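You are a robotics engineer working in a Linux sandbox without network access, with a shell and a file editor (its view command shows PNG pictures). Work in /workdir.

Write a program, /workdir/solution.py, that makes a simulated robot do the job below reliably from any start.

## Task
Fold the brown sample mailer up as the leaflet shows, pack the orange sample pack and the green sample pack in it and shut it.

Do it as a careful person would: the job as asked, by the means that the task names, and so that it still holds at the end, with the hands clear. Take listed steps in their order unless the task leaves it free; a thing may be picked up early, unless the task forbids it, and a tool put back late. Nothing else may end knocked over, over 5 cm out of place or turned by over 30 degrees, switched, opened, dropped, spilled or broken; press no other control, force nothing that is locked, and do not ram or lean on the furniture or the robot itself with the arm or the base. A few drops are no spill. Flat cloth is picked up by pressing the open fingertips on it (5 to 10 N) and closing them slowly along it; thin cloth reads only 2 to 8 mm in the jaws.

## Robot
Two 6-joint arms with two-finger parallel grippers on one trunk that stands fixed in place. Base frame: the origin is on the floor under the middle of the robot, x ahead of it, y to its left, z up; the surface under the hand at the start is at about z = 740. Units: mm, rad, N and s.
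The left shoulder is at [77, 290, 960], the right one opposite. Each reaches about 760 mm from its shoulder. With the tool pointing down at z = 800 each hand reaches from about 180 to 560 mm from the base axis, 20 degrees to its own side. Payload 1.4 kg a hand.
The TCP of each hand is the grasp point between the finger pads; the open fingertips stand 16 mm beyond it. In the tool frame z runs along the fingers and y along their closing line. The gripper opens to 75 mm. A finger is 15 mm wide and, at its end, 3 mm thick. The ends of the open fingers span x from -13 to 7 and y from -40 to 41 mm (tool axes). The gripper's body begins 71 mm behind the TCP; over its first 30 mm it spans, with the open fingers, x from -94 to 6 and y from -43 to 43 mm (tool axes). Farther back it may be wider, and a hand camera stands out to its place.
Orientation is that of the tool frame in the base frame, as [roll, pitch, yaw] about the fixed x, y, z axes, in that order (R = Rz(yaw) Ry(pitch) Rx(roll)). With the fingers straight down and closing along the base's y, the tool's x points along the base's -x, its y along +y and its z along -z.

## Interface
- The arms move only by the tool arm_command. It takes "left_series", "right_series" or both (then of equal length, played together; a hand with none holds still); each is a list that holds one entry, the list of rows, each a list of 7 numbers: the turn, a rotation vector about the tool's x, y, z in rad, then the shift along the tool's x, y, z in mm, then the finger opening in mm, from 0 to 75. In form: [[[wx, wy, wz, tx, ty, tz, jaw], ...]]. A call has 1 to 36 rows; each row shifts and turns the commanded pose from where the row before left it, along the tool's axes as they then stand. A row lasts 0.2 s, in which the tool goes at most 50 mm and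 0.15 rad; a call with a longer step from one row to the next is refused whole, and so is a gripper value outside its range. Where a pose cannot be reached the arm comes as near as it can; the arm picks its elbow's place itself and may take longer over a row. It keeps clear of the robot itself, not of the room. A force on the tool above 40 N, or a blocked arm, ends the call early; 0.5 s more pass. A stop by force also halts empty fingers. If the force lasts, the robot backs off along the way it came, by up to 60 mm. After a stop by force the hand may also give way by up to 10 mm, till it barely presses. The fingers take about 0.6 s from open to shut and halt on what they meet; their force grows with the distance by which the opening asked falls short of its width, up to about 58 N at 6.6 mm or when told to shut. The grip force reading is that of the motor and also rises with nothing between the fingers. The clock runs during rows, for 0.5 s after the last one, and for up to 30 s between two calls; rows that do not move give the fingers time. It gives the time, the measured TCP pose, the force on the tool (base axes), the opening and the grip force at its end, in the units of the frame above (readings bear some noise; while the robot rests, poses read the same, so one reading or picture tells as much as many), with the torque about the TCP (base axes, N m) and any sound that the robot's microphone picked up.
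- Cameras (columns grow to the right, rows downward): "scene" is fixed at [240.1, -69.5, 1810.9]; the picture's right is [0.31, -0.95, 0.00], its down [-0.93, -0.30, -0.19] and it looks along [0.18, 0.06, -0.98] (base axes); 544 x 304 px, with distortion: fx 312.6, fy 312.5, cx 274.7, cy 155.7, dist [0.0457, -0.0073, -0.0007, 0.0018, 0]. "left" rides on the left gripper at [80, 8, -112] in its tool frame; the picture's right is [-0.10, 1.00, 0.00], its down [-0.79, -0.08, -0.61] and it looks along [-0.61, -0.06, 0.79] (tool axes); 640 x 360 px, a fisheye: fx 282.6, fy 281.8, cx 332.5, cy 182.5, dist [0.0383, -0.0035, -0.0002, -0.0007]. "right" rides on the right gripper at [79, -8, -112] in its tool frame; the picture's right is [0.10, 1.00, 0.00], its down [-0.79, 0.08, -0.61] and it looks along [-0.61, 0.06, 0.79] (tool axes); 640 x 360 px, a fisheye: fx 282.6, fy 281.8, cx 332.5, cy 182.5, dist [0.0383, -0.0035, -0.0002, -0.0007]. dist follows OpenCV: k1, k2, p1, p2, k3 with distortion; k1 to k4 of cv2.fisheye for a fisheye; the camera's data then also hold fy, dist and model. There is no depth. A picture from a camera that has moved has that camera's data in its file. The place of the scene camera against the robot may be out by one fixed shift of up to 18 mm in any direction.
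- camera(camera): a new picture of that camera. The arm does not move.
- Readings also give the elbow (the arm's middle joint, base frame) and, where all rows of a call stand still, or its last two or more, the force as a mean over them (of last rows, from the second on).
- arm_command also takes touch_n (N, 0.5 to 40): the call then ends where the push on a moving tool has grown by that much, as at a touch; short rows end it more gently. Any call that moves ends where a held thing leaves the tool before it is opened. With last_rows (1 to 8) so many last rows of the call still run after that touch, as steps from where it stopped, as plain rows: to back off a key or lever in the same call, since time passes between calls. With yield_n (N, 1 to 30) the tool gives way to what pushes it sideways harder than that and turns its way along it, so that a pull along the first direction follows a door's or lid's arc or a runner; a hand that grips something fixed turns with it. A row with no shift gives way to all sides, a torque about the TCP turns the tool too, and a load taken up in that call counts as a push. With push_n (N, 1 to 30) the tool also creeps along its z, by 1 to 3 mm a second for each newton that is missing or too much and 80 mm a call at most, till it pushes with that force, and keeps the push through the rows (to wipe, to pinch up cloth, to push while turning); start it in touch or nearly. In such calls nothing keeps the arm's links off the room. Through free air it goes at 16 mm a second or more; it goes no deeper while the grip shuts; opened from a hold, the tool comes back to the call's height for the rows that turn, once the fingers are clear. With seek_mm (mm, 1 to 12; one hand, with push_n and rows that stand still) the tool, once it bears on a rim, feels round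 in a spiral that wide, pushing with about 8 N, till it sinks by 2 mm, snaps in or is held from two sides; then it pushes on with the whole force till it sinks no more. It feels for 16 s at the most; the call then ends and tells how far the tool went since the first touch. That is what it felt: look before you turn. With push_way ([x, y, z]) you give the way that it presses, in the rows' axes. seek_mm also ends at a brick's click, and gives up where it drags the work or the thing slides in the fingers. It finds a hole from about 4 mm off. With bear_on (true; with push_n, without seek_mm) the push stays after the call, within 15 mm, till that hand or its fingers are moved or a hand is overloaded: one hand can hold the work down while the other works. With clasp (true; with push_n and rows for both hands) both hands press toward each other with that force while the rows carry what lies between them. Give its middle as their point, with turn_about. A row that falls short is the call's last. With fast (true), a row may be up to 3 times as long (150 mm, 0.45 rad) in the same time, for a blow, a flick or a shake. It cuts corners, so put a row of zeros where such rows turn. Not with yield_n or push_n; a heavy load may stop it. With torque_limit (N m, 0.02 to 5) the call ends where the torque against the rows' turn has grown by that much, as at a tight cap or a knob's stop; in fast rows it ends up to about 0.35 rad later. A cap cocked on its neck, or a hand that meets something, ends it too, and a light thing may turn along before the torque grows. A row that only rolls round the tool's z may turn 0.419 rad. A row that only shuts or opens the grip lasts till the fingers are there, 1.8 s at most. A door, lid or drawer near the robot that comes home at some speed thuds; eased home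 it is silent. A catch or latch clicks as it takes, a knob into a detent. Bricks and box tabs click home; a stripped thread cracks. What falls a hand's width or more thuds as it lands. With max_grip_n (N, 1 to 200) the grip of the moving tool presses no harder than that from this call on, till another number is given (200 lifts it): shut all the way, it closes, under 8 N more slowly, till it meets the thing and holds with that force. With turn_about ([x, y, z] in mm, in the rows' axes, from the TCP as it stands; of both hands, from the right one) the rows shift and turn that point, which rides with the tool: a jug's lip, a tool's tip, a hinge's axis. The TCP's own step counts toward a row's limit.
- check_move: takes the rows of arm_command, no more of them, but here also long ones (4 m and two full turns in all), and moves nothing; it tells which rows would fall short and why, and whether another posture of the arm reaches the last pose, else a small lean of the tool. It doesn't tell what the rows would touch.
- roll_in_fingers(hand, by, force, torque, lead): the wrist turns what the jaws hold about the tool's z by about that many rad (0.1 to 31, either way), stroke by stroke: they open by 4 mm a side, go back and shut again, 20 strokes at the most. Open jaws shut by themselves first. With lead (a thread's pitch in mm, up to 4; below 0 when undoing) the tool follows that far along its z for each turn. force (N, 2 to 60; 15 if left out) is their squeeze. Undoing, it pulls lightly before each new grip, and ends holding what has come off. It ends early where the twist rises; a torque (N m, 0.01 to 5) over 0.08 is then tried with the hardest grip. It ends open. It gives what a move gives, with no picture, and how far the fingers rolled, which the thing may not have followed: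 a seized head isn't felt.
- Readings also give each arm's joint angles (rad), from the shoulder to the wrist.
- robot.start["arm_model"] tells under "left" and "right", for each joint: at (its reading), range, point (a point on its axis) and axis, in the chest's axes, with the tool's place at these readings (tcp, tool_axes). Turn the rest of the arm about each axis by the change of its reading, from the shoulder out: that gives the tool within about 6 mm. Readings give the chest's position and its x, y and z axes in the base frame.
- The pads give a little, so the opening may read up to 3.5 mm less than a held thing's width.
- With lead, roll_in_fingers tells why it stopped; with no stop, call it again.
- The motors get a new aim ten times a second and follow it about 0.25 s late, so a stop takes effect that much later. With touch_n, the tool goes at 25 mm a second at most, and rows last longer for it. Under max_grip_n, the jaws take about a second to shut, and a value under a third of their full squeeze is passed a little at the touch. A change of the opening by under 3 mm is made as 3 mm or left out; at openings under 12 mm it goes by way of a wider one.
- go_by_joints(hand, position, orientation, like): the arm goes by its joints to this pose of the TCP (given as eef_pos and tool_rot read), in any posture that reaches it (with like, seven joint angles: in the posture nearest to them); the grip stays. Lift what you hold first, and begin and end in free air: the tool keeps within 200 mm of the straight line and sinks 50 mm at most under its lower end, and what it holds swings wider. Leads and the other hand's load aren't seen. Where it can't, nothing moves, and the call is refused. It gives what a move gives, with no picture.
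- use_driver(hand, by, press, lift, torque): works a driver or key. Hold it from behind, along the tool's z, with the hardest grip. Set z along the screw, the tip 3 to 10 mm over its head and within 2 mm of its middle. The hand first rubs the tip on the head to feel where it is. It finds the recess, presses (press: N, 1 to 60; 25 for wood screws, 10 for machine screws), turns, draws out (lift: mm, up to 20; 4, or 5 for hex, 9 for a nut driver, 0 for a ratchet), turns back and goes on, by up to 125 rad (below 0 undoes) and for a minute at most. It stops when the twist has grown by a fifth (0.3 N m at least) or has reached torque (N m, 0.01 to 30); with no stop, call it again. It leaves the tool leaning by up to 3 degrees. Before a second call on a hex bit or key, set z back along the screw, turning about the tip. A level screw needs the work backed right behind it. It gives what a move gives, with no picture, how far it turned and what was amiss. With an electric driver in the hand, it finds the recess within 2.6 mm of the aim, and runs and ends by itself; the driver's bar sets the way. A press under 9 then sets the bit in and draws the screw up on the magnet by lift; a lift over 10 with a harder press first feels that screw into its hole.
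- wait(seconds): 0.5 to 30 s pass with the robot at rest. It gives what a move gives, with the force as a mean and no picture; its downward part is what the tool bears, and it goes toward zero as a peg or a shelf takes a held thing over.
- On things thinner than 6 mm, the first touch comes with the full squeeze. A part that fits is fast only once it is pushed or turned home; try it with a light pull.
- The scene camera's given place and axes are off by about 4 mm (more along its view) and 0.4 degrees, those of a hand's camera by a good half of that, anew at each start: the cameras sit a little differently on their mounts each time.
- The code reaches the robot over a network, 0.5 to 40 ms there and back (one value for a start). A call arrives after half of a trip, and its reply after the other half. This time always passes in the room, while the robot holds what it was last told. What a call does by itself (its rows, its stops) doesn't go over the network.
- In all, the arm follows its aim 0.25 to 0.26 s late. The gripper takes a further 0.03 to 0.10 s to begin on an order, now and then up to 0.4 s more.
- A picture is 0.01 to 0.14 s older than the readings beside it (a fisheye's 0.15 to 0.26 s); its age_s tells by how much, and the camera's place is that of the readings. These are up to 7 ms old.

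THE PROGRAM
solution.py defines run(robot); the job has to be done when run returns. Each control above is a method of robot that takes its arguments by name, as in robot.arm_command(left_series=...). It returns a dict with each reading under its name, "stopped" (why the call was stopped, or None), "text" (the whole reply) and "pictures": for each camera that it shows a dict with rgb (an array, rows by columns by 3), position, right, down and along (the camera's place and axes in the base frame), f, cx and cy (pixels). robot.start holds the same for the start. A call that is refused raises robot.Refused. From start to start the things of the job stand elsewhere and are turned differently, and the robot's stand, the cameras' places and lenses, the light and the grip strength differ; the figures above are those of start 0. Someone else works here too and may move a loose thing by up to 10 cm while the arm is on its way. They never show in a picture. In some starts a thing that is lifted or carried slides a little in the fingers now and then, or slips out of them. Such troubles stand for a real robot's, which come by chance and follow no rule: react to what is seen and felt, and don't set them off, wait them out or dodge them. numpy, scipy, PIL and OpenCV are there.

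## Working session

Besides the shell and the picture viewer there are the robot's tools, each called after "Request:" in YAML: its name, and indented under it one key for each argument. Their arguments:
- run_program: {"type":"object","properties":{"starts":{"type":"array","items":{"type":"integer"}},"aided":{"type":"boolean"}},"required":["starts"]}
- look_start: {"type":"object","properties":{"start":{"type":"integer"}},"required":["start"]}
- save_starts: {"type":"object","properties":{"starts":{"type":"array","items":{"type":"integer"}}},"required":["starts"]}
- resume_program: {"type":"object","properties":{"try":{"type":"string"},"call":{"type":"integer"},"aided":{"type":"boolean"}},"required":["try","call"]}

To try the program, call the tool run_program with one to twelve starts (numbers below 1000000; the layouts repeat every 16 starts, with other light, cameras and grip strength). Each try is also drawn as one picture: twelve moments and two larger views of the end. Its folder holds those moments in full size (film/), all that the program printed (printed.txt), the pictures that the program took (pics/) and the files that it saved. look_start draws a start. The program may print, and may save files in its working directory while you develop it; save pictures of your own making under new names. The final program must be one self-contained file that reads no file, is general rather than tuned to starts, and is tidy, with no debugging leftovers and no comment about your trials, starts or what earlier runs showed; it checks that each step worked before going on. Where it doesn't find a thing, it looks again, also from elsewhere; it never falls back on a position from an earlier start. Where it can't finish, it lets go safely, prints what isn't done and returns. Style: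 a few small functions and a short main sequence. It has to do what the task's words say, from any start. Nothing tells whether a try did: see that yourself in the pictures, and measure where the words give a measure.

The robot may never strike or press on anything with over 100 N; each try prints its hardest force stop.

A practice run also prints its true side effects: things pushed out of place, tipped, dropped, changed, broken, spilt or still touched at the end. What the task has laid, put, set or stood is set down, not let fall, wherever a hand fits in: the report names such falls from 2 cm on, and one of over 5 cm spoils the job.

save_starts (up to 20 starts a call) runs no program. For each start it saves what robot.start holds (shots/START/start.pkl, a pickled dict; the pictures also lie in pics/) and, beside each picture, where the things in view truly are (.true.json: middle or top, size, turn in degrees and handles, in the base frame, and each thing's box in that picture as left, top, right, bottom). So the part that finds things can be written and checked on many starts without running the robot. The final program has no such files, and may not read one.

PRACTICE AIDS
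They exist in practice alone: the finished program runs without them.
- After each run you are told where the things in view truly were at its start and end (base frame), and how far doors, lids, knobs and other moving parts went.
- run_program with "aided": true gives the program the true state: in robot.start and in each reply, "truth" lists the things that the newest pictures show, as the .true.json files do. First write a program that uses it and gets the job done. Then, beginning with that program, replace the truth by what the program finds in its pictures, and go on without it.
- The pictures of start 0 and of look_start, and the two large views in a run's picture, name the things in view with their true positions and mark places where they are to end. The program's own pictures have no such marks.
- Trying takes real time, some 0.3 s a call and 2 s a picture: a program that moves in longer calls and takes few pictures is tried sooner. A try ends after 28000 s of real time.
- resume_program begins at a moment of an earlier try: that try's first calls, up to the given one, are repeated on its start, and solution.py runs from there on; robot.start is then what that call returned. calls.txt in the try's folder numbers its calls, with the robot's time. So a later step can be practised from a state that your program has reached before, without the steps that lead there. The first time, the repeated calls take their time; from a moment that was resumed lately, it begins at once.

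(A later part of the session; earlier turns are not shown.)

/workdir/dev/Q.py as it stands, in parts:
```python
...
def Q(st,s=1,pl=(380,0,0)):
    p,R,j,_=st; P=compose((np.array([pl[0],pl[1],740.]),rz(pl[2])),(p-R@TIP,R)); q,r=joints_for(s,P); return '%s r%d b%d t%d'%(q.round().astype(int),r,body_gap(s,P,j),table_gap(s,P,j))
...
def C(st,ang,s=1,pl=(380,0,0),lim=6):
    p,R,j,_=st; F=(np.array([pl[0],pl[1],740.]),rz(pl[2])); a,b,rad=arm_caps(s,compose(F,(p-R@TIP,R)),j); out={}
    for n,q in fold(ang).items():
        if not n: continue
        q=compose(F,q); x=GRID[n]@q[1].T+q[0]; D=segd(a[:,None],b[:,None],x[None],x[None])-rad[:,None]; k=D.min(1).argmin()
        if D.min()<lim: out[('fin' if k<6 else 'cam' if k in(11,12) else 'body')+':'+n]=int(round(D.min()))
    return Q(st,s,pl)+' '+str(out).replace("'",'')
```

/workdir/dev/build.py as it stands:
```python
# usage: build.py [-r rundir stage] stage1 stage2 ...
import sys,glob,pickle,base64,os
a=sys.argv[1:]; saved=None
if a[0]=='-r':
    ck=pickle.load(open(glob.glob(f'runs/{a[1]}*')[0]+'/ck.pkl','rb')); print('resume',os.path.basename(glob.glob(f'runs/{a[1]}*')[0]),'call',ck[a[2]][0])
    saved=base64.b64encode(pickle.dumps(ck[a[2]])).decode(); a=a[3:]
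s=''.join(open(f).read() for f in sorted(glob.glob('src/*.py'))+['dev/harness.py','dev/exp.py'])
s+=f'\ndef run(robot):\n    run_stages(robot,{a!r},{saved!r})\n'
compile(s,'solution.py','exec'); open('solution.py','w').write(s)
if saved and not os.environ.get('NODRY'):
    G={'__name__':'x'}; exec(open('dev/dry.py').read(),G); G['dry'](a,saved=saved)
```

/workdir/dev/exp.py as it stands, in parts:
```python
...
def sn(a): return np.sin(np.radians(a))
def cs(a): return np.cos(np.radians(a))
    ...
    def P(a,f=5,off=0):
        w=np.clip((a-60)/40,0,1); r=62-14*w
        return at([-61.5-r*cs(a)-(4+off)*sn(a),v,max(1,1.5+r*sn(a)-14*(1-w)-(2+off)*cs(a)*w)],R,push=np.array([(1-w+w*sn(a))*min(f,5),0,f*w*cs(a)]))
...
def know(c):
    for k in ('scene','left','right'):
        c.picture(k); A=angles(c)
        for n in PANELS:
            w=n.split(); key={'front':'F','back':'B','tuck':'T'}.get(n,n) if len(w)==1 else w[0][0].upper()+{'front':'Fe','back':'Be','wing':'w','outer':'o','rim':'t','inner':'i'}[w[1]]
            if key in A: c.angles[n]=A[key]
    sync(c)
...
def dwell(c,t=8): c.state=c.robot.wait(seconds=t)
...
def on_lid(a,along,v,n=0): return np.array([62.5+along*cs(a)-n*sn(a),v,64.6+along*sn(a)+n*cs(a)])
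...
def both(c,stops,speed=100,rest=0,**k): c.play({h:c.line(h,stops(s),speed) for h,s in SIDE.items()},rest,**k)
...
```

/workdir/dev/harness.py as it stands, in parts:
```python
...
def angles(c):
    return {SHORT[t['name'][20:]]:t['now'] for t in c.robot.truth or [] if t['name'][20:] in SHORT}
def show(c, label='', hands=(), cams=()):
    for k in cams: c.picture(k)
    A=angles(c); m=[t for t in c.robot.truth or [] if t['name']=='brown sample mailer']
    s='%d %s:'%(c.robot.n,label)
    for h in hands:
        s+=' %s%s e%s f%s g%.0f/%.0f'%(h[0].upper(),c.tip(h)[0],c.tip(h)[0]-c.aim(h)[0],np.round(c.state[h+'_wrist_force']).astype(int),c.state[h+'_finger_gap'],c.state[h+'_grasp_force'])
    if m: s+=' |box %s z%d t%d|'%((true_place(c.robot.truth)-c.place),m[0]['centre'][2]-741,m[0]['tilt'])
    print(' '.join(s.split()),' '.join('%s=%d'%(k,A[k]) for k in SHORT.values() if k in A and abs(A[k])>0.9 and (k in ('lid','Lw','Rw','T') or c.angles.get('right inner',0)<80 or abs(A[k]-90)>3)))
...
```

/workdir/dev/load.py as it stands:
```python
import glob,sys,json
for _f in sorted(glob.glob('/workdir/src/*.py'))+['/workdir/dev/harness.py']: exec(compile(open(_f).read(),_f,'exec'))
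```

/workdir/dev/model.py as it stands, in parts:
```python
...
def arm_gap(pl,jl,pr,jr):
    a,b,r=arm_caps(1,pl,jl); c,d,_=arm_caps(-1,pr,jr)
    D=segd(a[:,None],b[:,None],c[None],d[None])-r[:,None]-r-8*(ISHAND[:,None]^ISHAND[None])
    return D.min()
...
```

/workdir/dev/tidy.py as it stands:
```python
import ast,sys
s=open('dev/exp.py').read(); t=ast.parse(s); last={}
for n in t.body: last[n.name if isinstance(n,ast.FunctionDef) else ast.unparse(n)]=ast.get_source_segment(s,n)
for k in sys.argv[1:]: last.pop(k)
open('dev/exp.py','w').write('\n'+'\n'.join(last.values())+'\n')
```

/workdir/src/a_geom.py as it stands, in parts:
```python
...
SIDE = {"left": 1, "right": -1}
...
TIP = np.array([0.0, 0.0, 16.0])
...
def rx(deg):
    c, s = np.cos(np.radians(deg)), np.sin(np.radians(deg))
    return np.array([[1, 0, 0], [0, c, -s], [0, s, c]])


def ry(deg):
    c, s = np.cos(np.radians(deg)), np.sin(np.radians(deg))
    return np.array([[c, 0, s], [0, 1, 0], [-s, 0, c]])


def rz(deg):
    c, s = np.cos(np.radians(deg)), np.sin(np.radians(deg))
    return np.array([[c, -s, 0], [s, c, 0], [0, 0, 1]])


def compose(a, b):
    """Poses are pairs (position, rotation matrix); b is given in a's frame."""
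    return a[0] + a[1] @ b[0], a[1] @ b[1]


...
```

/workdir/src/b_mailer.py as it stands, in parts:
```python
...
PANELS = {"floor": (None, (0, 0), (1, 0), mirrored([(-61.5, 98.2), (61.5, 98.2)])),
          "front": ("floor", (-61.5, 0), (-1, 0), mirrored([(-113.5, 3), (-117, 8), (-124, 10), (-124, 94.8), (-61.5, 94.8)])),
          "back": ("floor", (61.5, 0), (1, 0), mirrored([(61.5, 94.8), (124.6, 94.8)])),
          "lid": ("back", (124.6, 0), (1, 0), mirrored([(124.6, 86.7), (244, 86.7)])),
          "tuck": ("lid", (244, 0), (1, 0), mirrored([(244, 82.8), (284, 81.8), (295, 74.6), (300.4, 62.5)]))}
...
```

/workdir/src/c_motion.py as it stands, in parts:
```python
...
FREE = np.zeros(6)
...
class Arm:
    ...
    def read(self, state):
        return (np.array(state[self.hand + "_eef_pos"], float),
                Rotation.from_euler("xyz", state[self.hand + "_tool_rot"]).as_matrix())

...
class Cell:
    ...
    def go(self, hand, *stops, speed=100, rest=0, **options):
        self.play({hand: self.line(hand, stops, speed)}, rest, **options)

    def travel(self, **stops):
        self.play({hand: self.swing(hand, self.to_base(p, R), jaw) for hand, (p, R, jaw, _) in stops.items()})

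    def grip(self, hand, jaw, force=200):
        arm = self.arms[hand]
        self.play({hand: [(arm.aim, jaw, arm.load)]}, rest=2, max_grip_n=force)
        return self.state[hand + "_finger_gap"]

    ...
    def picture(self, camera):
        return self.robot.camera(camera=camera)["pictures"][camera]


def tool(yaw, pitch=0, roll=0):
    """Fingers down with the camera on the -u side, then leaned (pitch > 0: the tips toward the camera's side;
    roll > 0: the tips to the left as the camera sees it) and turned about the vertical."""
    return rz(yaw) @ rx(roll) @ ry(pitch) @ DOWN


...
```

Request:
resume_program:
  try: "082_start15"
  call: 337
  aided: true

```text
start 15: the program ran to its end; ended at 560 s after 54 calls; force stops 1, the hardest at 45 N; side effects: sample mailer right dust is still touched; sample mailer left dust is still touched; picture: runs/083_start15/film.png
truly, at the start (base frame, mm): brown sample mailer middle [391.0, 93.0, 741.0], turned -108.0 degrees; orange sample pack middle [458.0, 483.0, 749.0], turned 11.0 degrees; brown sample mailer inside top [394.0, 92.0, 743.0], turned -108.0 degrees; green sample pack middle [363.0, -279.0, 749.0], turned 155.0 degrees; brown sample mailer right inner wall middle [331.0, -96.0, 741.0], turned to 0.0 degrees (shut 90.0, open 0.0); brown sample mailer right wall top middle [341.0, -64.0, 741.0], turned to 0.0 degrees (shut 90.0, open 0.0); brown sample mailer right outer wall middle [352.0, -31.0, 741.0], turned to 0.0 degrees (shut 90.0, open 0.0); brown sample mailer left front ear middle [340.0, 238.0, 741.0], turned to -0.0 degrees (shut 90.0, open 0.0); brown sample mailer right front ear middle [266.0, 4.0, 741.0], turned to -0.0 degrees (shut 90.0, open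 0.0); brown sample mailer right back ear middle [441.0, -51.0, 741.0], turned to 0.0 degrees (shut 90.0, open 0.0); brown sample mailer left outer wall middle [430.0, 217.0, 741.0], turned to 0.0 degrees (shut 90.0, open 0.0); brown sample mailer front wall middle [302.0, 121.0, 741.0], turned to 0.0 degrees (shut 90.0, open 0.0); brown sample mailer left wall top middle [440.0, 251.0, 741.0], turned to 0.0 degrees (shut 90.0, open 0.0); brown sample mailer left inner wall middle [451.0, 283.0, 741.0], turned to 0.0 degrees (shut 90.0, open 0.0); brown sample mailer right lid wing middle [534.0, -68.0, 741.0], turned to 0.0 degrees (shut 90.0, open 0.0); brown sample mailer left back ear middle [515.0, 183.0, 741.0], turned to 0.0 degrees (shut 90.0, open 0.0)
truly, at the end (base frame, mm): brown sample mailer middle [294.0, 8.0, 742.0], turned -92.0 degrees; orange sample pack middle [296.0, 56.0, 753.0], turned 2.0 degrees; brown sample mailer inside top [298.0, 8.0, 743.0], turned -92.0 degrees; green sample pack middle [294.0, -26.0, 753.0], turned 178.0 degrees; brown sample mailer left lid wing middle [355.0, 116.0, 865.0], turned to 0.7 degrees (shut 90.0, open 0.0); brown sample mailer right lid wing middle [343.0, -104.0, 865.0], turned to 9.0 degrees (shut 90.0, open 0.0); brown sample mailer left wall top middle [297.0, 103.0, 805.0], turned to 87.1 degrees (shut 90.0, open 0.0); brown sample mailer right wall top middle [290.0, -87.0, 805.0], turned to 88.2 degrees (shut 90.0, open 0.0); brown sample mailer lid middle [351.0, 6.0, 864.0], turned to 1.2 degrees (shut 90.0, open 0.0); brown sample mailer left inner wall middle [297.0, 99.0, 774.0], turned to 92.3 degrees (shut 90.0, open 0.0); brown sample mailer left outer wall middle [297.0, 106.0, 773.0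], turned to 89.6 degrees (shut 90.0, open 0.0); brown sample mailer right inner wall middle [290.0, -84.0, 774.0], turned to 91.2 degrees (shut 90.0, open 0.0); brown sample mailer right outer wall middle [290.0, -91.0, 773.0], turned to 89.6 degrees (shut 90.0, open 0.0); brown sample mailer back wall middle [354.0, 5.0, 773.0], turned to 91.2 degrees (shut 90.0, open 0.0); brown sample mailer left front ear middle [263.0, 104.0, 772.0], turned to 89.5 degrees (shut 90.0, open 0.0); brown sample mailer right front ear middle [256.0, -86.0, 772.0], turned to 89.5 degrees (shut 90.0, open 0.0)
truly, parts that move: brown sample mailer right inner wall turns from 90 (shut) to 0 (open) degrees: 0 at the start, 0 to 91.2 on the way, 91.2 at the end; brown sample mailer right wall top turns from 90 (shut) to 0 (open) degrees: 0 at the start, 0 to 88.2 on the way, 88.2 at the end; brown sample mailer right outer wall turns from 90 (shut) to 0 (open) degrees: 0 at the start, 0 to 89.6 on the way, 89.6 at the end; brown sample mailer left front ear turns from 90 (shut) to 0 (open) degrees: -0 at the start, -0 to 89.6 on the way, 89.5 at the end; brown sample mailer right front ear turns from 90 (shut) to 0 (open) degrees: -0 at the start, -0 to 89.5 on the way, 89.5 at the end; brown sample mailer right back ear turns from 90 (shut) to 0 (open) degrees: 0 at the start, 0 to 89.5 on the way, 89.5 at the end; brown sample mailer left outer wall turns from 90 (shut) to 0 (open) degrees: 0 at the start, 0 to 89.7 on the way, 89.6 at the end; brown sample mailer front wall turns from 90 (shut) to 0 (open) degrees: 0 at the start, 0 to 89.4 on the way, 89.4 at the end
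== bend_tuck call 337 t 509.2
346 has tuck: R[137.6 -60.7 191.7] e[-4. 1.3 1.7] f[-4 0 0] g3/19 |box [1. 0.6 0.6] z0 t0| lid=-37 Lw=1 T=35
349 bent: R[103.7 -60.7 161.5] e[-2.7 1.3 -0. ] f[-2 -1 4] g3/18 |box [1. 0.6 0.6] z0 t0| lid=-36 Lw=1 T=115
351 raised: R[ 21.3 -61.5 187.4] e[-2.2 0.5 -5.8] f[ 4 0 -3] g3/19 |box [ 0.5 -0.1 0.2] z1 t0| lid=4 Lw=1 T=69
353 open: R[ 22.7 -62.3 190.6] e[-0.9 -0.3 -2.6] f[ 1 0 -2] g55/0 |box [ 0.5 -0.1 0.2] z1 t0| lid=-12 Lw=1 T=66
355 out: R[ 43.7 -170.2 202.1] e[ 2.1 -0.2 5.3] f[ 0 1 -2] g55/0 |box [ 0.9 -0.1 0.3] z1 t0| lid=-12 Lw=1 T=66
{'lid': -12.9, 'tuck': 66.4, 'left wing': 1.3, 'right wing': 0.0}
359 after bend_tuck: |box [0. 0. 0.] z1 t0| lid=-12 Lw=1 T=66
== unclamp(c,'left') call 359 t 538.6
362 released: L[-29.3 220.2 114.3] e[ 0.7 0.2 -0.3] f[ 3 -1 -1] g36/0 |box [-0.4 0.1 -0.3] z0 t0| lid=-13 Lw=1 T=66
363 after unclamp(c,'left'): |box [-0.4 0.1 -0.3] z0 t0| lid=-13 Lw=1 T=66
== wings call 363 t 543.7
369 behind: L[ 99.8 130.5 119. ] e[-1.2 1.8 -1.6] f[6 1 0] g0/43 R[ 97.4 -129.3 115.8] e[-3.7 -0.6 -4.8] f[ 5 0 -1] g0/43 |box [0. 0. 0.] z0 t0| lid=-13 Lw=1 T=66
371 10: |box [-15. 1. -1.] z0 t0| lid=-9 Lw=1 Rw=1 T=66
372 10: |box [-15.5 0.9 -0.6] z0 t0| lid=-9 Lw=1 Rw=1 T=66
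374 25: |box [-26.1 0.9 -0.4] z0 t0| lid=-6 Lw=2 Rw=1 T=66
375 25: |box [-26. 1. -1.] z0 t0| lid=-6 Lw=2 Rw=1 T=66
377 45: |box [-37. 1. 0.] z0 t0| lid=-5 Lw=2 Rw=1 T=66
378 45: |box [-37. 1. 0.] z0 t0| lid=-5 Lw=2 Rw=1 T=66
380 70: |box [-51. 2. 0.] z0 t0| lid=-4 Lw=1 Rw=2 T=66
381 70: |box [-51. 2. 0.] z0 t0| lid=-4 Lw=1 Rw=2 T=66
383 100: |box [-63.1 1.5 -0.3] z0 t0| lid=-5 Lw=1 Rw=1 T=66
384 100: |box [-63.1 1.5 -0.3] z0 t0| lid=-5 Lw=1 Rw=1 T=66
386 106.66666666666667: |box [-78.8 1.1 -0.3] z0 t0| lid=-1 Lw=2 Rw=2 T=66
387 106.66666666666667: |box [-78.8 1.1 -0.3] z0 t0| lid=-1 Lw=2 Rw=2 T=66
389 123.33333333333334: |box [-94.2 -0.8 -0.3] z0 t0| Lw=2 Rw=2 T=66
390 123.33333333333334: |box [-94.5 -0.9 -0. ] z1 t0| Lw=2 Rw=2 T=66
  [call 391 stopped: stopped in row 3 (right hand): the force on the tool passed it]
Traceback (most recent call last):
  File "solution.py", line 566, in run_stages
  File "<string>", line 1, in <module>
  File "solution.py", line 735, in wings
  File "solution.py", line 728, in both
  File "solution.py", line 416, in play
<run_path>.Failed: a move was stopped: stopped in row 3 (right hand): the force on the tool passed its limit at 45 N (the readings are from after the stop); the
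```

```bash
cd /workdir && cat >> dev/exp.py <<'E'

def winggrip(s,a,W,jaw=0,d=32,along=66,lean=25):
    return on_lid(a,along,s*(86.7+d*cs(W)),d*sn(W)),ry(-a)@rx(s*W)@tool(0,lean,-90*s),jaw,FREE
def look(c,label):
    c.picture('left'); A=c.robot.truth; c.picture('right')
    if A: c.robot.truth=A+c.robot.truth
    show(c,label)
def bend_wings(c,top=95):
    know(c); a=c.angles['back']+c.angles['lid']; H=list(SIDE)
    c.travel(**{h:winggrip(s,a,0,50,d=90) for h,s in SIDE.items()}); both(c,lambda s:[winggrip(s,a,0,50)]); both(c,lambda s:[winggrip(s,a,0,0)],rest=3,max_grip_n=15); show(c,'has wings',H,['left'])
    both(c,lambda s:[winggrip(s,a,W) for W in np.linspace(0,top,12)],60); c.angles.update({'left wing':top,'right wing':top}); dwell(c,5); look(c,'bent')
    both(c,lambda s:[winggrip(s,a,W) for W in np.linspace(top,top*0.6,5)],80); c.angles.update({'left wing':top*0.6,'right wing':top*0.6})
    both(c,lambda s:[winggrip(s,a,top*0.6,30)],rest=2); both(c,lambda s:[winggrip(s,a,top*0.6,30,d=80)]); look(c,'off')
def wingpush(s,a,v,jaw,n=30,along=72,lean=22): return on_lid(a,along,s*v,n-jaw/2),ry(-a)@tool(0,lean,-90*s),jaw,FREE
def wings(c,to=142):
    know(c); a=c.angles['back']+c.angles['lid']; H=list(SIDE); P=wingpush
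    both(c,lambda s:[P(s,a,140,50)])
    for v,j in ((105,50),(92,50),(78,45),(68,33)):
        both(c,lambda s:[P(s,a,v,j)],40); W=90+np.degrees(np.arctan((86.7-v)/30)); c.angles.update({'left wing':W,'right wing':W}); look(c,v)
    for b in np.linspace(a,to,5)[1:]:
        c.angles.update(lid=b-90); both(c,lambda s:[P(s,b,68,33)],40); look(c,round(b))
    dwell(c,2); both(c,lambda s:[P(s,b,100,38),P(s,b,140,50)],40); look(c,'off'); dwell(c,3); look(c,'later')
E
python3 dev/tidy.py wing; python3 dev/build.py -r 083 "unclamp(c,'left')" bend_wings wings
```

```text
resume 083_start15 call 363
has wings {lfin:left wing: -4, rfin:right wing: -4}
bent {lfin:left wing: -4, rfin:right wing: -4, arm: 3}
off {lfin:left wing: -3, rfin:right wing: -4, arm: 3}
105 {lfin:left wing: -4, rfin:right wing: -4}
92 {lfin:left wing: -4, rfin:right wing: -4}
78 {lfin:left wing: -3, rfin:right wing: -3}
68 {lfin:lid: 1, lfin:left wing: -3, rfin:lid: 1, rfin:right wing: -2}
94 {lfin:lid: 2, lfin:tuck: 2, lfin:left wing: -4, rfin:lid: 2, rfin:tuck: 2, rfin:right wing: -3}
110 {lfin:lid: 2, lfin:tuck: 2, lfin:left wing: -4, rfin:lid: 2, rfin:tuck: 2, rfin:right wing: -3}
126 {lfin:lid: 2, lfin:tuck: 2, lfin:left wing: -4, rfin:lid: 2, rfin:tuck: 2, rfin:right wing: -3}
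142 {lfin:lid: 2, lfin:tuck: 2, lfin:left wing: -4, rfin:lid: 1, rfin:tuck: 2, rfin:right wing: -4}
off {lfin:lid: 2, lfin:left wing: 2, rfin:lid: 2, rfin:right wing: 2}
time 42
```

```bash
cd /workdir && python3 dev/build.py -r 083 "unclamp(c,'left')" "bend_wings(c,90)" wings | head -4
```

```text
resume 083_start15 call 363
has wings {lfin:left wing: -4, rfin:right wing: -4}
bent {lfin:left wing: -4, rfin:right wing: -4}
off {lfin:left wing: -3, rfin:right wing: -4}
```

Request:
resume_program:
  try: "083_start15"
  call: 363
  aided: true

```text
start 15: the program ran to its end; ended at 595 s after 53 calls; force stops 0; side effects: none; picture: runs/084_start15/film.png
truly, at the start (base frame, mm): brown sample mailer middle [391.0, 93.0, 741.0], turned -108.0 degrees; orange sample pack middle [458.0, 483.0, 749.0], turned 11.0 degrees; brown sample mailer inside top [394.0, 92.0, 743.0], turned -108.0 degrees; green sample pack middle [363.0, -279.0, 749.0], turned 155.0 degrees; brown sample mailer right inner wall middle [331.0, -96.0, 741.0], turned to 0.0 degrees (shut 90.0, open 0.0); brown sample mailer right wall top middle [341.0, -64.0, 741.0], turned to 0.0 degrees (shut 90.0, open 0.0); brown sample mailer right outer wall middle [352.0, -31.0, 741.0], turned to 0.0 degrees (shut 90.0, open 0.0); brown sample mailer left front ear middle [340.0, 238.0, 741.0], turned to -0.0 degrees (shut 90.0, open 0.0); brown sample mailer right front ear middle [266.0, 4.0, 741.0], turned to -0.0 degrees (shut 90.0, open 0.0); brown sample mailer right back ear middle [441.0, -51.0, 741.0], turned to 0.0 degrees (shut 90.0, open 0.0); brown sample mailer left outer wall middle [430.0, 217.0, 741.0], turned to 0.0 degrees (shut 90.0, open 0.0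); brown sample mailer front wall middle [302.0, 121.0, 741.0], turned to 0.0 degrees (shut 90.0, open 0.0); brown sample mailer left wall top middle [440.0, 251.0, 741.0], turned to 0.0 degrees (shut 90.0, open 0.0); brown sample mailer left inner wall middle [451.0, 283.0, 741.0], turned to 0.0 degrees (shut 90.0, open 0.0); brown sample mailer right lid wing middle [534.0, -68.0, 741.0], turned to 0.0 degrees (shut 90.0, open 0.0); brown sample mailer left back ear middle [515.0, 183.0, 741.0], turned to 0.0 degrees (shut 90.0, open 0.0)
truly, at the end (base frame, mm): brown sample mailer middle [304.0, 8.0, 741.0], turned -95.0 degrees; orange sample pack middle [310.0, 56.0, 752.0], turned 0.0 degrees; brown sample mailer inside top [308.0, 8.0, 743.0], turned -95.0 degrees; green sample pack middle [306.0, -25.0, 752.0], turned 174.0 degrees; brown sample mailer left lid wing middle [349.0, 107.0, 863.0], turned to 50.3 degrees (shut 90.0, open 0.0); brown sample mailer right lid wing middle [330.0, -96.0, 863.0], turned to 51.2 degrees (shut 90.0, open 0.0); brown sample mailer left wall top middle [313.0, 103.0, 804.0], turned to 93.5 degrees (shut 90.0, open 0.0); brown sample mailer right wall top middle [295.0, -86.0, 804.0], turned to 93.4 degrees (shut 90.0, open 0.0); brown sample mailer left outer wall middle [313.0, 107.0, 773.0], turned to 89.6 degrees (shut 90.0, open 0.0); brown sample mailer left inner wall middle [312.0, 99.0, 773.0], turned to 85.9 degrees (shut 90.0, open 0.0); brown sample mailer right outer wall middle [295.0, -90.0, 773.0], turned to 89.6 degrees (shut 90.0, open 0.0); brown sample mailer right inner wall middle [296.0, -83.0, 773.0], turned to 86.0 degrees (shut 90.0, open 0.0); brown sample mailer lid middle [358.0, 4.0, 864.0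], turned to 6.0 degrees (shut 90.0, open 0.0); brown sample mailer back wall middle [365.0, 3.0, 773.0], turned to 90.5 degrees (shut 90.0, open 0.0); brown sample mailer tuck flap middle [324.0, 7.0, 932.0], turned to 66.0 degrees (shut 90.0, open 0.0); brown sample mailer front wall middle [242.0, 14.0, 773.0], turned to 89.5 degrees (shut 90.0, open 0.0)
truly, parts that move: brown sample mailer right inner wall turns from 90 (shut) to 0 (open) degrees: 0 at the start, 0 to 91.2 on the way, 86 at the end; brown sample mailer right wall top turns from 90 (shut) to 0 (open) degrees: 0 at the start, 0 to 94.8 on the way, 93.4 at the end; brown sample mailer right outer wall turns from 90 (shut) to 0 (open) degrees: 0 at the start, 0 to 90.5 on the way, 89.6 at the end; brown sample mailer left front ear turns from 90 (shut) to 0 (open) degrees: -0 at the start, -0 to 89.6 on the way, 89.5 at the end; brown sample mailer right front ear turns from 90 (shut) to 0 (open) degrees: -0 at the start, -0 to 89.5 on the way, 89.5 at the end; brown sample mailer right back ear turns from 90 (shut) to 0 (open) degrees: 0 at the start, 0 to 0 on the way, 0 at the end; brown sample mailer left outer wall turns from 90 (shut) to 0 (open) degrees: 0 at the start, 0 to 90.5 on the way, 89.6 at the end; brown sample mailer front wall turns from 90 (shut) to 0 (open) degrees: 0 at the start, 0 to 89.5 on the way, 89.5 at the end
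== bend_wings(c,90) call 363 t 543.7
370 has wings: L[ 75.5 118.9 129.2] e[-1.2 0.2 0.2] f[-2 -1 0] g3/18 R[ 77.1 -119.1 125.6] e[ 0.3 -0.4 -3.4] f[0 0 2] g3/18 |box [0. 0. 1.] z1 t0| lid=-13 T=66
374 bent: |box [ 3.5 -3.5 0.5] z2 t1| lid=-14 Lw=88 Rw=90 T=66
379 off: |box [ 4.8 -0.5 -0.3] z0 t0| lid=-14 Lw=50 Rw=51 T=66
380 after bend_wings(c,90): |box [ 4.8 -0.5 -0.3] z0 t0| lid=-14 Lw=50 Rw=51 T=66
== wings call 380 t 572.1
387 105: |box [-7.6 -0.6 -0. ] z0 t0| lid=-12 Lw=53 Rw=54 T=66
390 92: |box [-22.2 -0.4 -0.8] z0 t0| lid=-10 Lw=52 Rw=52 T=66
393 78: |box [-31.9 -6.8 -0.7] z0 t0| lid=-10 Lw=50 Rw=51 T=66
396 68: |box [-36.6 -6. 0. ] z0 t0| lid=-11 Lw=50 Rw=51 T=66
399 92: |box [-56.9 -1.4 -1.7] z0 t0| lid=-5 Lw=50 Rw=51 T=66
402 109: |box [-78. 1.1 -2.8] z0 t0| lid=-1 Lw=50 Rw=51 T=66
405 125: |box [-83.6 1.6 -2.7] z1 t0| lid=14 Lw=58 Rw=59 T=66
408 142: |box [-91.2 3. -3.1] z1 t0| Lt=94 Li=85 Rt=94 Ri=85 lid=23 Lw=68 Rw=69 T=66
412 off: |box [-91.8 3. -2.9] z0 t0| Lt=93 Li=85 Rt=93 Ri=86 lid=6 Lw=50 Rw=51 T=66
415 later: |box [-91.8 3. -2.9] z0 t0| Lt=93 Li=85 Rt=93 Ri=86 lid=6 Lw=50 Rw=51 T=66
416 after wings: |box [-91.8 3. -2.9] z0 t0| Lt=93 Li=85 Rt=93 Ri=86 lid=6 Lw=50 Rw=51 T=66
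```

```bash
cd /workdir && cat >> dev/exp.py <<'E'

def bend_wings(c,top=130):
    know(c); a=c.angles['back']+c.angles['lid']; H=list(SIDE)
    c.travel(**{h:winggrip(s,a,0,50,d=90) for h,s in SIDE.items()}); both(c,lambda s:[winggrip(s,a,0,50)]); both(c,lambda s:[winggrip(s,a,0,0)],rest=3,max_grip_n=15); show(c,'has wings',H,['left'])
    W0={1:0,-1:0}
    for W in ({1:top,-1:30},{1:65,-1:top},{1:72,-1:72}):
        both(c,lambda s:[winggrip(s,a,w) for w in np.linspace(W0[s],W[s],14)],70); c.angles.update({'left wing':W[1],'right wing':W[-1]}); W0=W
        if top in W.values(): dwell(c,5)
        look(c,'bent')
    both(c,lambda s:[winggrip(s,a,72,24)],rest=2); both(c,lambda s:[winggrip(s,a,72,24,d=80),winggrip(s,a,40,24,d=85)]); look(c,'off')
E
python3 dev/tidy.py; sed -i 's/def winggrip(s,a,W,jaw=0,d=32,along=66,lean=25)/def winggrip(s,a,W,jaw=0,d=35,along=60,lean=20)/' dev/exp.py; python3 dev/build.py -r 083 "unclamp(c,'left')" "bend_wings" wings | head -6
```

```text
resume 083_start15 call 363
has wings {lfin:left wing: -4, rfin:right wing: -4}
bent {lfin:tuck: -6, lfin:left wing: -4, rfin:right wing: -4}
bent {lfin:tuck: -6, lfin:left wing: -4, rfin:tuck: -6, rfin:right wing: -4, arm: -38}
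bent {lfin:left wing: -4, rfin:tuck: -6, rfin:right wing: -4, arm: -38}
92 {lfin:left wing: -4, rfin:right wing: -4}
```

```bash
cd /workdir && cat > /tmp/t.py <<'E'
__name__='x'; exec(open('/workdir/dev/Q.py').read()); exec(open('/workdir/dev/exp.py').read())
pl=(390,0,0); F=(np.array([pl[0],pl[1],740.]),rz(pl[2]))
B=lambda st:(compose(F,(st[0]-st[1]@TIP,st[1])),st[2])
A={k:90 for k in PANELS if k!='floor'}; A.update(lid=-13,tuck=66)
for lean,along,d in((20,60,35),(15,58,38),(10,58,38)):
  for W in (110,120,130):
    A.update({'left wing':W,'right wing':0})
    print(lean,W,C(winggrip(1,77,W,lean=lean,along=along,d=d),A,1,pl,12),[int(arm_gap(*B(winggrip(1,77,W,lean=lean)),*B(winggrip(-1,77,w,lean=lean)))) for w in (20,35,50,65)])
E
python3 /tmp/t.py
```

```text
20 110 [ 48  24 111  16 143  50] r35 b99 t116 {fin:left wing: -3} [116, 91, 65, 41]
20 120 [ 49  33  96  39 148  68] r29 b111 t112 {fin:tuck: 6, fin:left wing: -3} [70, 45, 19, -4]
20 130 [ 50  46  75  65 150  88] r22 b129 t108 {fin:tuck: -4, fin:left wing: -3} [31, 6, -19, -45]
15 110 [ 50  24 116   9 148  49] r30 b96 t101 {fin:left wing: -3} [125, 97, 69, 43]
15 120 [ 51  34  98  35 153  68] r24 b108 t97 {fin:left wing: -3} [75, 48, 19, -7]
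15 130 [ 51  47  76  67 155  92] r21 b125 t93 {fin:tuck: 2, fin:left wing: -3} [36, 9, -18, -44]
10 110 [ 51  24 119   0 152  45] r26 b97 t87 {fin:left wing: -3} [135, 105, 75, 45]
10 120 [ 52  34 101  30 158  67] r19 b109 t84 {fin:left wing: -3} [81, 51, 20, -9]
10 130 [ 53  49  76  69 160  95] r18 b126 t79 {body:tuck: 7, fin:left wing: -3} [41, 12, -16, -42]
```

```bash
cd /workdir && cat >> dev/exp.py <<'E'

def bend_wings(c,top=122):
    know(c); a=c.angles['back']+c.angles['lid']; H=list(SIDE); P=wingpush
    c.travel(**{h:winggrip(s,a,0,50,d=90) for h,s in SIDE.items()}); both(c,lambda s:[winggrip(s,a,0,50)]); both(c,lambda s:[winggrip(s,a,0,0)],rest=3,max_grip_n=15); show(c,'has wings',H,['left'])
    for h,s in SIDE.items():
        c.go(h,*[winggrip(s,a,w) for w in np.linspace(0,top,14)],speed=70); c.angles[h+' wing']=top; dwell(c,5); look(c,'bent'); c.angles[h+' wing']=72
        c.go(h,*[winggrip(s,a,w) for w in np.linspace(top,72,6)]); c.grip(h,24); c.go(h,winggrip(s,a,72,24,d=75),winggrip(s,a,45,24,d=80),P(s,a,135,50)); look(c,'off')
        for v,j in ((92,50),(78,45),(68,33)):
            c.go(h,P(s,a,v,j),speed=40); c.angles[h+' wing']=90+np.degrees(np.arctan((86.7-v)/30)); look(c,v)
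def wings(c,to=142):
    a=c.angles['back']+c.angles['lid']; H=list(SIDE); P=wingpush
    for b in np.linspace(a,to,5)[1:]:
        c.angles.update(lid=b-90); both(c,lambda s:[P(s,b,68,33)],40); look(c,round(b))
    dwell(c,2); both(c,lambda s:[P(s,b,100,38),P(s,b,140,50)],40); look(c,'off'); dwell(c,3); look(c,'later')
E
python3 dev/tidy.py; sed -i 's/def winggrip(s,a,W,jaw=0,d=35,along=60,lean=20)/def winggrip(s,a,W,jaw=0,d=36,along=62,lean=16)/' dev/exp.py; python3 dev/build.py -r 083 "unclamp(c,'left')" "bend_wings" wings | head -12
```

```text
resume 083_start15 call 363
has wings {rooml: 0, lfin:left wing: -4, rfin:right wing: -4}
bent {lfin:left wing: -4}
off {lfin:left wing: -4}
92 {lfin:left wing: -3}
78 {lfin:left wing: -3}
68 {lfin:lid: 1, lfin:left wing: -3}
bent {rfin:right wing: -4}
off {rfin:right wing: -4}
92 {rfin:right wing: -2}
78 {rfin:right wing: -3}
68 {rfin:lid: 1, rfin:right wing: -2}
```

Request:
resume_program:
  try: "083_start15"
  call: 363
  aided: true

```text
start 15: the program ran to its end; ended at 544 s after 3 calls; force stops 0; side effects: none; picture: runs/085_start15/film.png
truly, at the start (base frame, mm): brown sample mailer middle [391.0, 93.0, 741.0], turned -108.0 degrees; orange sample pack middle [458.0, 483.0, 749.0], turned 11.0 degrees; brown sample mailer inside top [394.0, 92.0, 743.0], turned -108.0 degrees; green sample pack middle [363.0, -279.0, 749.0], turned 155.0 degrees; brown sample mailer right inner wall middle [331.0, -96.0, 741.0], turned to 0.0 degrees (shut 90.0, open 0.0); brown sample mailer right wall top middle [341.0, -64.0, 741.0], turned to 0.0 degrees (shut 90.0, open 0.0); brown sample mailer right outer wall middle [352.0, -31.0, 741.0], turned to 0.0 degrees (shut 90.0, open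 0.0); brown sample mailer left front ear middle [340.0, 238.0, 741.0], turned to -0.0 degrees (shut 90.0, open 0.0); brown sample mailer right front ear middle [266.0, 4.0, 741.0], turned to -0.0 degrees (shut 90.0, open 0.0); brown sample mailer right back ear middle [441.0, -51.0, 741.0], turned to 0.0 degrees (shut 90.0, open 0.0); brown sample mailer left outer wall middle [430.0, 217.0, 741.0], turned to 0.0 degrees (shut 90.0, open 0.0); brown sample mailer front wall middle [302.0, 121.0, 741.0], turned to 0.0 degrees (shut 90.0, open 0.0); brown sample mailer left wall top middle [440.0, 251.0, 741.0], turned to 0.0 degrees (shut 90.0, open 0.0); brown sample mailer left inner wall middle [451.0, 283.0, 741.0], turned to 0.0 degrees (shut 90.0, open 0.0); brown sample mailer right lid wing middle [534.0, -68.0, 741.0], turned to 0.0 degrees (shut 90.0, open 0.0); brown sample mailer left back ear middle [515.0, 183.0, 741.0], turned to 0.0 degrees (shut 90.0, open 0.0)
truly, at the end (base frame, mm): brown sample mailer middle [391.0, 6.0, 741.0], turned -92.0 degrees; orange sample pack middle [390.0, 53.0, 752.0], turned 3.0 degrees; brown sample mailer inside top [395.0, 6.0, 743.0], turned -92.0 degrees; green sample pack middle [390.0, -28.0, 752.0], turned 178.0 degrees; brown sample mailer right lid wing middle [462.0, -107.0, 864.0], turned to 0.0 degrees (shut 90.0, open 0.0); brown sample mailer left wall top middle [394.0, 101.0, 805.0], turned to 87.1 degrees (shut 90.0, open 0.0); brown sample mailer left lid wing middle [468.0, 114.0, 864.0], turned to 1.3 degrees (shut 90.0, open 0.0); brown sample mailer left front ear middle [360.0, 102.0, 772.0], turned to 89.5 degrees (shut 90.0, open 0.0); brown sample mailer left outer wall middle [394.0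, 104.0, 773.0], turned to 89.6 degrees (shut 90.0, open 0.0); brown sample mailer left inner wall middle [394.0, 97.0, 774.0], turned to 92.3 degrees (shut 90.0, open 0.0); brown sample mailer right wall top middle [388.0, -89.0, 805.0], turned to 88.2 degrees (shut 90.0, open 0.0); brown sample mailer left back ear middle [428.0, 100.0, 771.0], turned to 89.5 degrees (shut 90.0, open 0.0); brown sample mailer tuck flap middle [455.0, 4.0, 938.0], turned to 66.4 degrees (shut 90.0, open 0.0); brown sample mailer right outer wall middle [388.0, -93.0, 773.0], turned to 89.6 degrees (shut 90.0, open 0.0); brown sample mailer right inner wall middle [388.0, -85.0, 774.0], turned to 91.2 degrees (shut 90.0, open 0.0); brown sample mailer lid middle [465.0, 4.0, 863.0], turned to -13.0 degrees (shut 90.0, open 0.0)
truly, parts that move: brown sample mailer right inner wall turns from 90 (shut) to 0 (open) degrees: 0 at the start, 0 to 91.2 on the way, 91.2 at the end; brown sample mailer right wall top turns from 90 (shut) to 0 (open) degrees: 0 at the start, 0 to 88.2 on the way, 88.2 at the end; brown sample mailer right outer wall turns from 90 (shut) to 0 (open) degrees: 0 at the start, 0 to 89.6 on the way, 89.6 at the end; brown sample mailer left front ear turns from 90 (shut) to 0 (open) degrees: -0 at the start, -0 to 89.5 on the way, 89.5 at the end; brown sample mailer right front ear turns from 90 (shut) to 0 (open) degrees: -0 at the start, -0 to -0 on the way, -0 at the end; brown sample mailer right back ear turns from 90 (shut) to 0 (open) degrees: 0 at the start, 0 to 0 on the way, 0 at the end; brown sample mailer left outer wall turns from 90 (shut) to 0 (open) degrees: 0 at the start, 0 to 89.6 on the way, 89.6 at the end; brown sample mailer front wall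 turns from 90 (shut) to 0 (open) degrees: 0 at the start, 0 to 0 on the way, 0 at the end
== bend_wings call 363 t 543.7
LIMIT left [  -5.   55.   70.   89.   19. -115.] -0.5 [ 76. 177. 125.]
Traceback (most recent call last):
  File "solution.py", line 566, in run_stages
  File "<string>", line 1, in <module>
  File "solution.py", line 746, in bend_wings
  File "solution.py", line 424, in travel
  File "solution.py", line 401, in play
<run_path>.Failed: the left hand does not reach there
```

```bash
cd /workdir && cat >> dev/exp.py <<'E'

def winggrip(s,a,W,jaw=0,d=36,along=62):
    return on_lid(a,along,s*(86.7+d*cs(W)),d*sn(W)),ry(-a)@rx(s*max(W,14))@tool(0,18,-90*s),jaw,FREE
E
python3 dev/tidy.py; python3 dev/build.py -r 083 "unclamp(c,'left')" "bend_wings" wings | head -3
```

```text
resume 083_start15 call 363
has wings {lfin:left wing: -3, rfin:right wing: -3}
bent {lfin:left wing: -3}
```

Request:
resume_program:
  try: "083_start15"
  call: 363
  aided: true

```text
start 15: the program ran to its end; ended at 617 s after 64 calls; force stops 0; side effects: none; picture: runs/086_start15/film.png
truly, at the start (base frame, mm): brown sample mailer middle [391.0, 93.0, 741.0], turned -108.0 degrees; orange sample pack middle [458.0, 483.0, 749.0], turned 11.0 degrees; brown sample mailer inside top [394.0, 92.0, 743.0], turned -108.0 degrees; green sample pack middle [363.0, -279.0, 749.0], turned 155.0 degrees; brown sample mailer right inner wall middle [331.0, -96.0, 741.0], turned to 0.0 degrees (shut 90.0, open 0.0); brown sample mailer right wall top middle [341.0, -64.0, 741.0], turned to 0.0 degrees (shut 90.0, open 0.0); brown sample mailer right outer wall middle [352.0, -31.0, 741.0], turned to 0.0 degrees (shut 90.0, open 0.0); brown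 sample mailer left front ear middle [340.0, 238.0, 741.0], turned to -0.0 degrees (shut 90.0, open 0.0); brown sample mailer right front ear middle [266.0, 4.0, 741.0], turned to -0.0 degrees (shut 90.0, open 0.0); brown sample mailer right back ear middle [441.0, -51.0, 741.0], turned to 0.0 degrees (shut 90.0, open 0.0); brown sample mailer left outer wall middle [430.0, 217.0, 741.0], turned to 0.0 degrees (shut 90.0, open 0.0); brown sample mailer front wall middle [302.0, 121.0, 741.0], turned to 0.0 degrees (shut 90.0, open 0.0); brown sample mailer left wall top middle [440.0, 251.0, 741.0], turned to 0.0 degrees (shut 90.0, open 0.0); brown sample mailer left inner wall middle [451.0, 283.0, 741.0], turned to 0.0 degrees (shut 90.0, open 0.0); brown sample mailer right lid wing middle [534.0, -68.0, 741.0], turned to 0.0 degrees (shut 90.0, open 0.0); brown sample mailer left back ear middle [515.0, 183.0, 741.0], turned to 0.0 degrees (shut 90.0, open 0.0)
truly, at the end (base frame, mm): brown sample mailer middle [366.0, 36.0, 742.0], turned -79.0 degrees; orange sample pack middle [351.0, 82.0, 753.0], turned 18.0 degrees; brown sample mailer inside top [370.0, 37.0, 743.0], turned -79.0 degrees; green sample pack middle [375.0, 3.0, 753.0], turned -169.0 degrees; brown sample mailer left lid wing middle [380.0, 124.0, 862.0], turned to 97.7 degrees (shut 90.0, open 0.0); brown sample mailer left wall top middle [349.0, 130.0, 805.0], turned to 87.0 degrees (shut 90.0, open 0.0); brown sample mailer left outer wall middle [348.0, 133.0, 773.0], turned to 89.6 degrees (shut 90.0, open 0.0); brown sample mailer left inner wall middle [350.0, 126.0, 774.0], turned to 92.4 degrees (shut 90.0, open 0.0); brown sample mailer right lid wing middle [420.0, -57.0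, 863.0], turned to 50.1 degrees (shut 90.0, open 0.0); brown sample mailer right wall top middle [384.0, -57.0, 804.0], turned to 94.9 degrees (shut 90.0, open 0.0); brown sample mailer lid middle [418.0, 46.0, 864.0], turned to 6.1 degrees (shut 90.0, open 0.0); brown sample mailer right outer wall middle [385.0, -60.0, 773.0], turned to 89.6 degrees (shut 90.0, open 0.0); brown sample mailer right inner wall middle [384.0, -54.0, 773.0], turned to 85.4 degrees (shut 90.0, open 0.0); brown sample mailer back wall middle [426.0, 48.0, 773.0], turned to 91.1 degrees (shut 90.0, open 0.0); brown sample mailer tuck flap middle [385.0, 40.0, 931.0], turned to 65.8 degrees (shut 90.0, open 0.0); brown sample mailer front wall middle [306.0, 25.0, 773.0], turned to 89.5 degrees (shut 90.0, open 0.0)
truly, parts that move: brown sample mailer right inner wall turns from 90 (shut) to 0 (open) degrees: 0 at the start, 0 to 91.3 on the way, 85.4 at the end; brown sample mailer right wall top turns from 90 (shut) to 0 (open) degrees: 0 at the start, 0 to 96.1 on the way, 94.9 at the end; brown sample mailer right outer wall turns from 90 (shut) to 0 (open) degrees: 0 at the start, 0 to 89.6 on the way, 89.6 at the end; brown sample mailer left front ear turns from 90 (shut) to 0 (open) degrees: -0 at the start, -0 to 89.5 on the way, 89.5 at the end; brown sample mailer right front ear turns from 90 (shut) to 0 (open) degrees: -0 at the start, -0 to 89.5 on the way, 89.5 at the end; brown sample mailer right back ear turns from 90 (shut) to 0 (open) degrees: 0 at the start, 0 to 89.5 on the way, 89.5 at the end; brown sample mailer left outer wall turns from 90 (shut) to 0 (open) degrees: 0 at the start, 0 to 89.6 on the way, 89.6 at the end; brown sample mailer front wall turns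 from 90 (shut) to 0 (open) degrees: 0 at the start, 0 to 89.5 on the way, 89.5 at the end
== bend_wings call 363 t 543.7
370 has wings: L[ 72.6 120.3 127.1] e[-3.3 -2.4 2. ] f[3 1 0] g3/18 R[ 75.2 -121.8 124.3] e[-0.7 0.9 -0.8] f[ 0 -1 1] g3/29 |box [-1. -1. 1.] z7 t6| lid=-7 Lw=12 Rw=14
374 bent: |box [ 6.5 -6. 2.9] z1 t0| lid=-13 Lw=118 Rw=16 T=66
379 off: |box [ 3.2 -1.5 2.6] z1 t0| lid=-13 Lw=68 Rw=15 T=66
382 92: |box [ 3.5 -1.8 2.4] z1 t0| lid=-13 Lw=83 Rw=15 T=66
385 78: |box [ 4.7 -3. 2.1] z1 t0| lid=-13 Lw=103 Rw=15 T=66
388 68: |box [ 4.5 -5. 2.9] z1 t0| lid=-13 Lw=116 Rw=16 T=66
392 bent: |box [ 0.5 1.5 -1.2] z1 t0| lid=-13 Lw=125 Rw=120 T=65
397 off: |box [ 5.5 -35.2 4.6] z0 t0| lid=-20 Lw=75 Rw=55 T=65
400 92: |box [ 2.6 -24.5 9.9] z1 t0| lid=-16 Lw=103 Rw=57 T=65
403 78: |box [ 2.6 -5.9 6.4] z1 t0| lid=-17 Lw=124 Rw=57 T=65
406 68: |box [-3.5 8.6 2.3] z2 t1| lid=-17 Lw=139 Rw=40 T=65
407 after bend_wings: |box [-3.2 9.5 2.6] z2 t1| lid=-17 Lw=139 Rw=40 T=65
== wings call 407 t 600.4
410 94: |box [-11.7 12.4 2.7] z1 t1| lid=-5 Lw=141 Rw=41 T=65
413 110: |box [-13.3 13.6 3.1] z1 t0| lid=9 Lw=143 Rw=41 T=65
416 126: |box [-19.5 15.5 3.5] z1 t0| lid=23 Lw=146 Rw=41 T=65
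419 142: |box [-31.5 15.5 5.2] z2 t2| Rt=96 Ri=84 lid=28 Lw=172 Rw=35 T=65
423 off: |box [-24.5 30.5 12.8] z1 t0| Rt=94 Ri=85 lid=6 Lw=97 Rw=50 T=65
426 later: |box [-24.5 30.5 12.8] z1 t0| Rt=94 Ri=85 lid=6 Lw=97 Rw=50 T=65
427 after wings: |box [-24.5 30.5 12.8] z1 t0| Rt=94 Ri=85 lid=6 Lw=97 Rw=50 T=65
```

```bash
cd /workdir && cat >> dev/exp.py <<'E'

def bend_wings(c,top=132):
    know(c); a=c.angles['back']+c.angles['lid']; H=list(SIDE); P=wingpush
    c.travel(**{h:winggrip(s,a,0,50,d=90) for h,s in SIDE.items()}); both(c,lambda s:[winggrip(s,a,0,50)]); both(c,lambda s:[winggrip(s,a,0,12)],rest=1); both(c,lambda s:[winggrip(s,a,14,0)],rest=2,max_grip_n=15); show(c,'has wings',H,['left'])
    for h,s in SIDE.items():
        c.go(h,*[winggrip(s,a,w) for w in np.linspace(14,top,14)],speed=70); c.angles[h+' wing']=top; dwell(c,5); look(c,'bent'); c.angles[h+' wing']=76
        c.go(h,*[winggrip(s,a,w) for w in np.linspace(top,76,6)])
        if h=='right': c.go('left',P(1,a,100,45))
        c.grip(h,24); c.go(h,winggrip(s,a,76,24,d=75),winggrip(s,a,45,24,d=80),P(s,a,135,50)); look(c,'off')
        c.go(h,P(s,a,100,45))
        if h=='left': c.go(h,P(s,a,80,45),P(s,a,76,33),speed=40); look(c,'backs')
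def wings(c,to=142):
    a=c.angles['back']+c.angles['lid']; H=list(SIDE); P=wingpush
    for v,j in ((88,45),(80,42),(75,33)):
        both(c,lambda s:[P(s,a,v,j)],40); W=90+np.degrees(np.arctan((86.7-v)/30)); c.angles.update({'left wing':W,'right wing':W}); look(c,v)
    for b in np.linspace(a,to,5)[1:]:
        c.angles.update(lid=b-90); both(c,lambda s:[P(s,b,75,33)],40); look(c,round(b))
    dwell(c,2); both(c,lambda s:[P(s,b,100,38),P(s,b,140,50)],40); look(c,'off'); dwell(c,3); look(c,'later')
E
python3 dev/tidy.py; python3 dev/build.py -r 083 "unclamp(c,'left')" "bend_wings" wings | head -7
```

```text
resume 083_start15 call 363
has wings {lfin:left wing: 0, rfin:right wing: 1}
bent {lfin:tuck: -5, lfin:left wing: 0}
off {lfin:tuck: -5, lfin:left wing: -3}
backs {lfin:lid: 1, lfin:left wing: -3}
bent {rfin:tuck: -5, rfin:right wing: 1, arm: 1}
off {rfin:tuck: -5, rfin:right wing: -3, arm: 1, lfin:left wing: -2}
```

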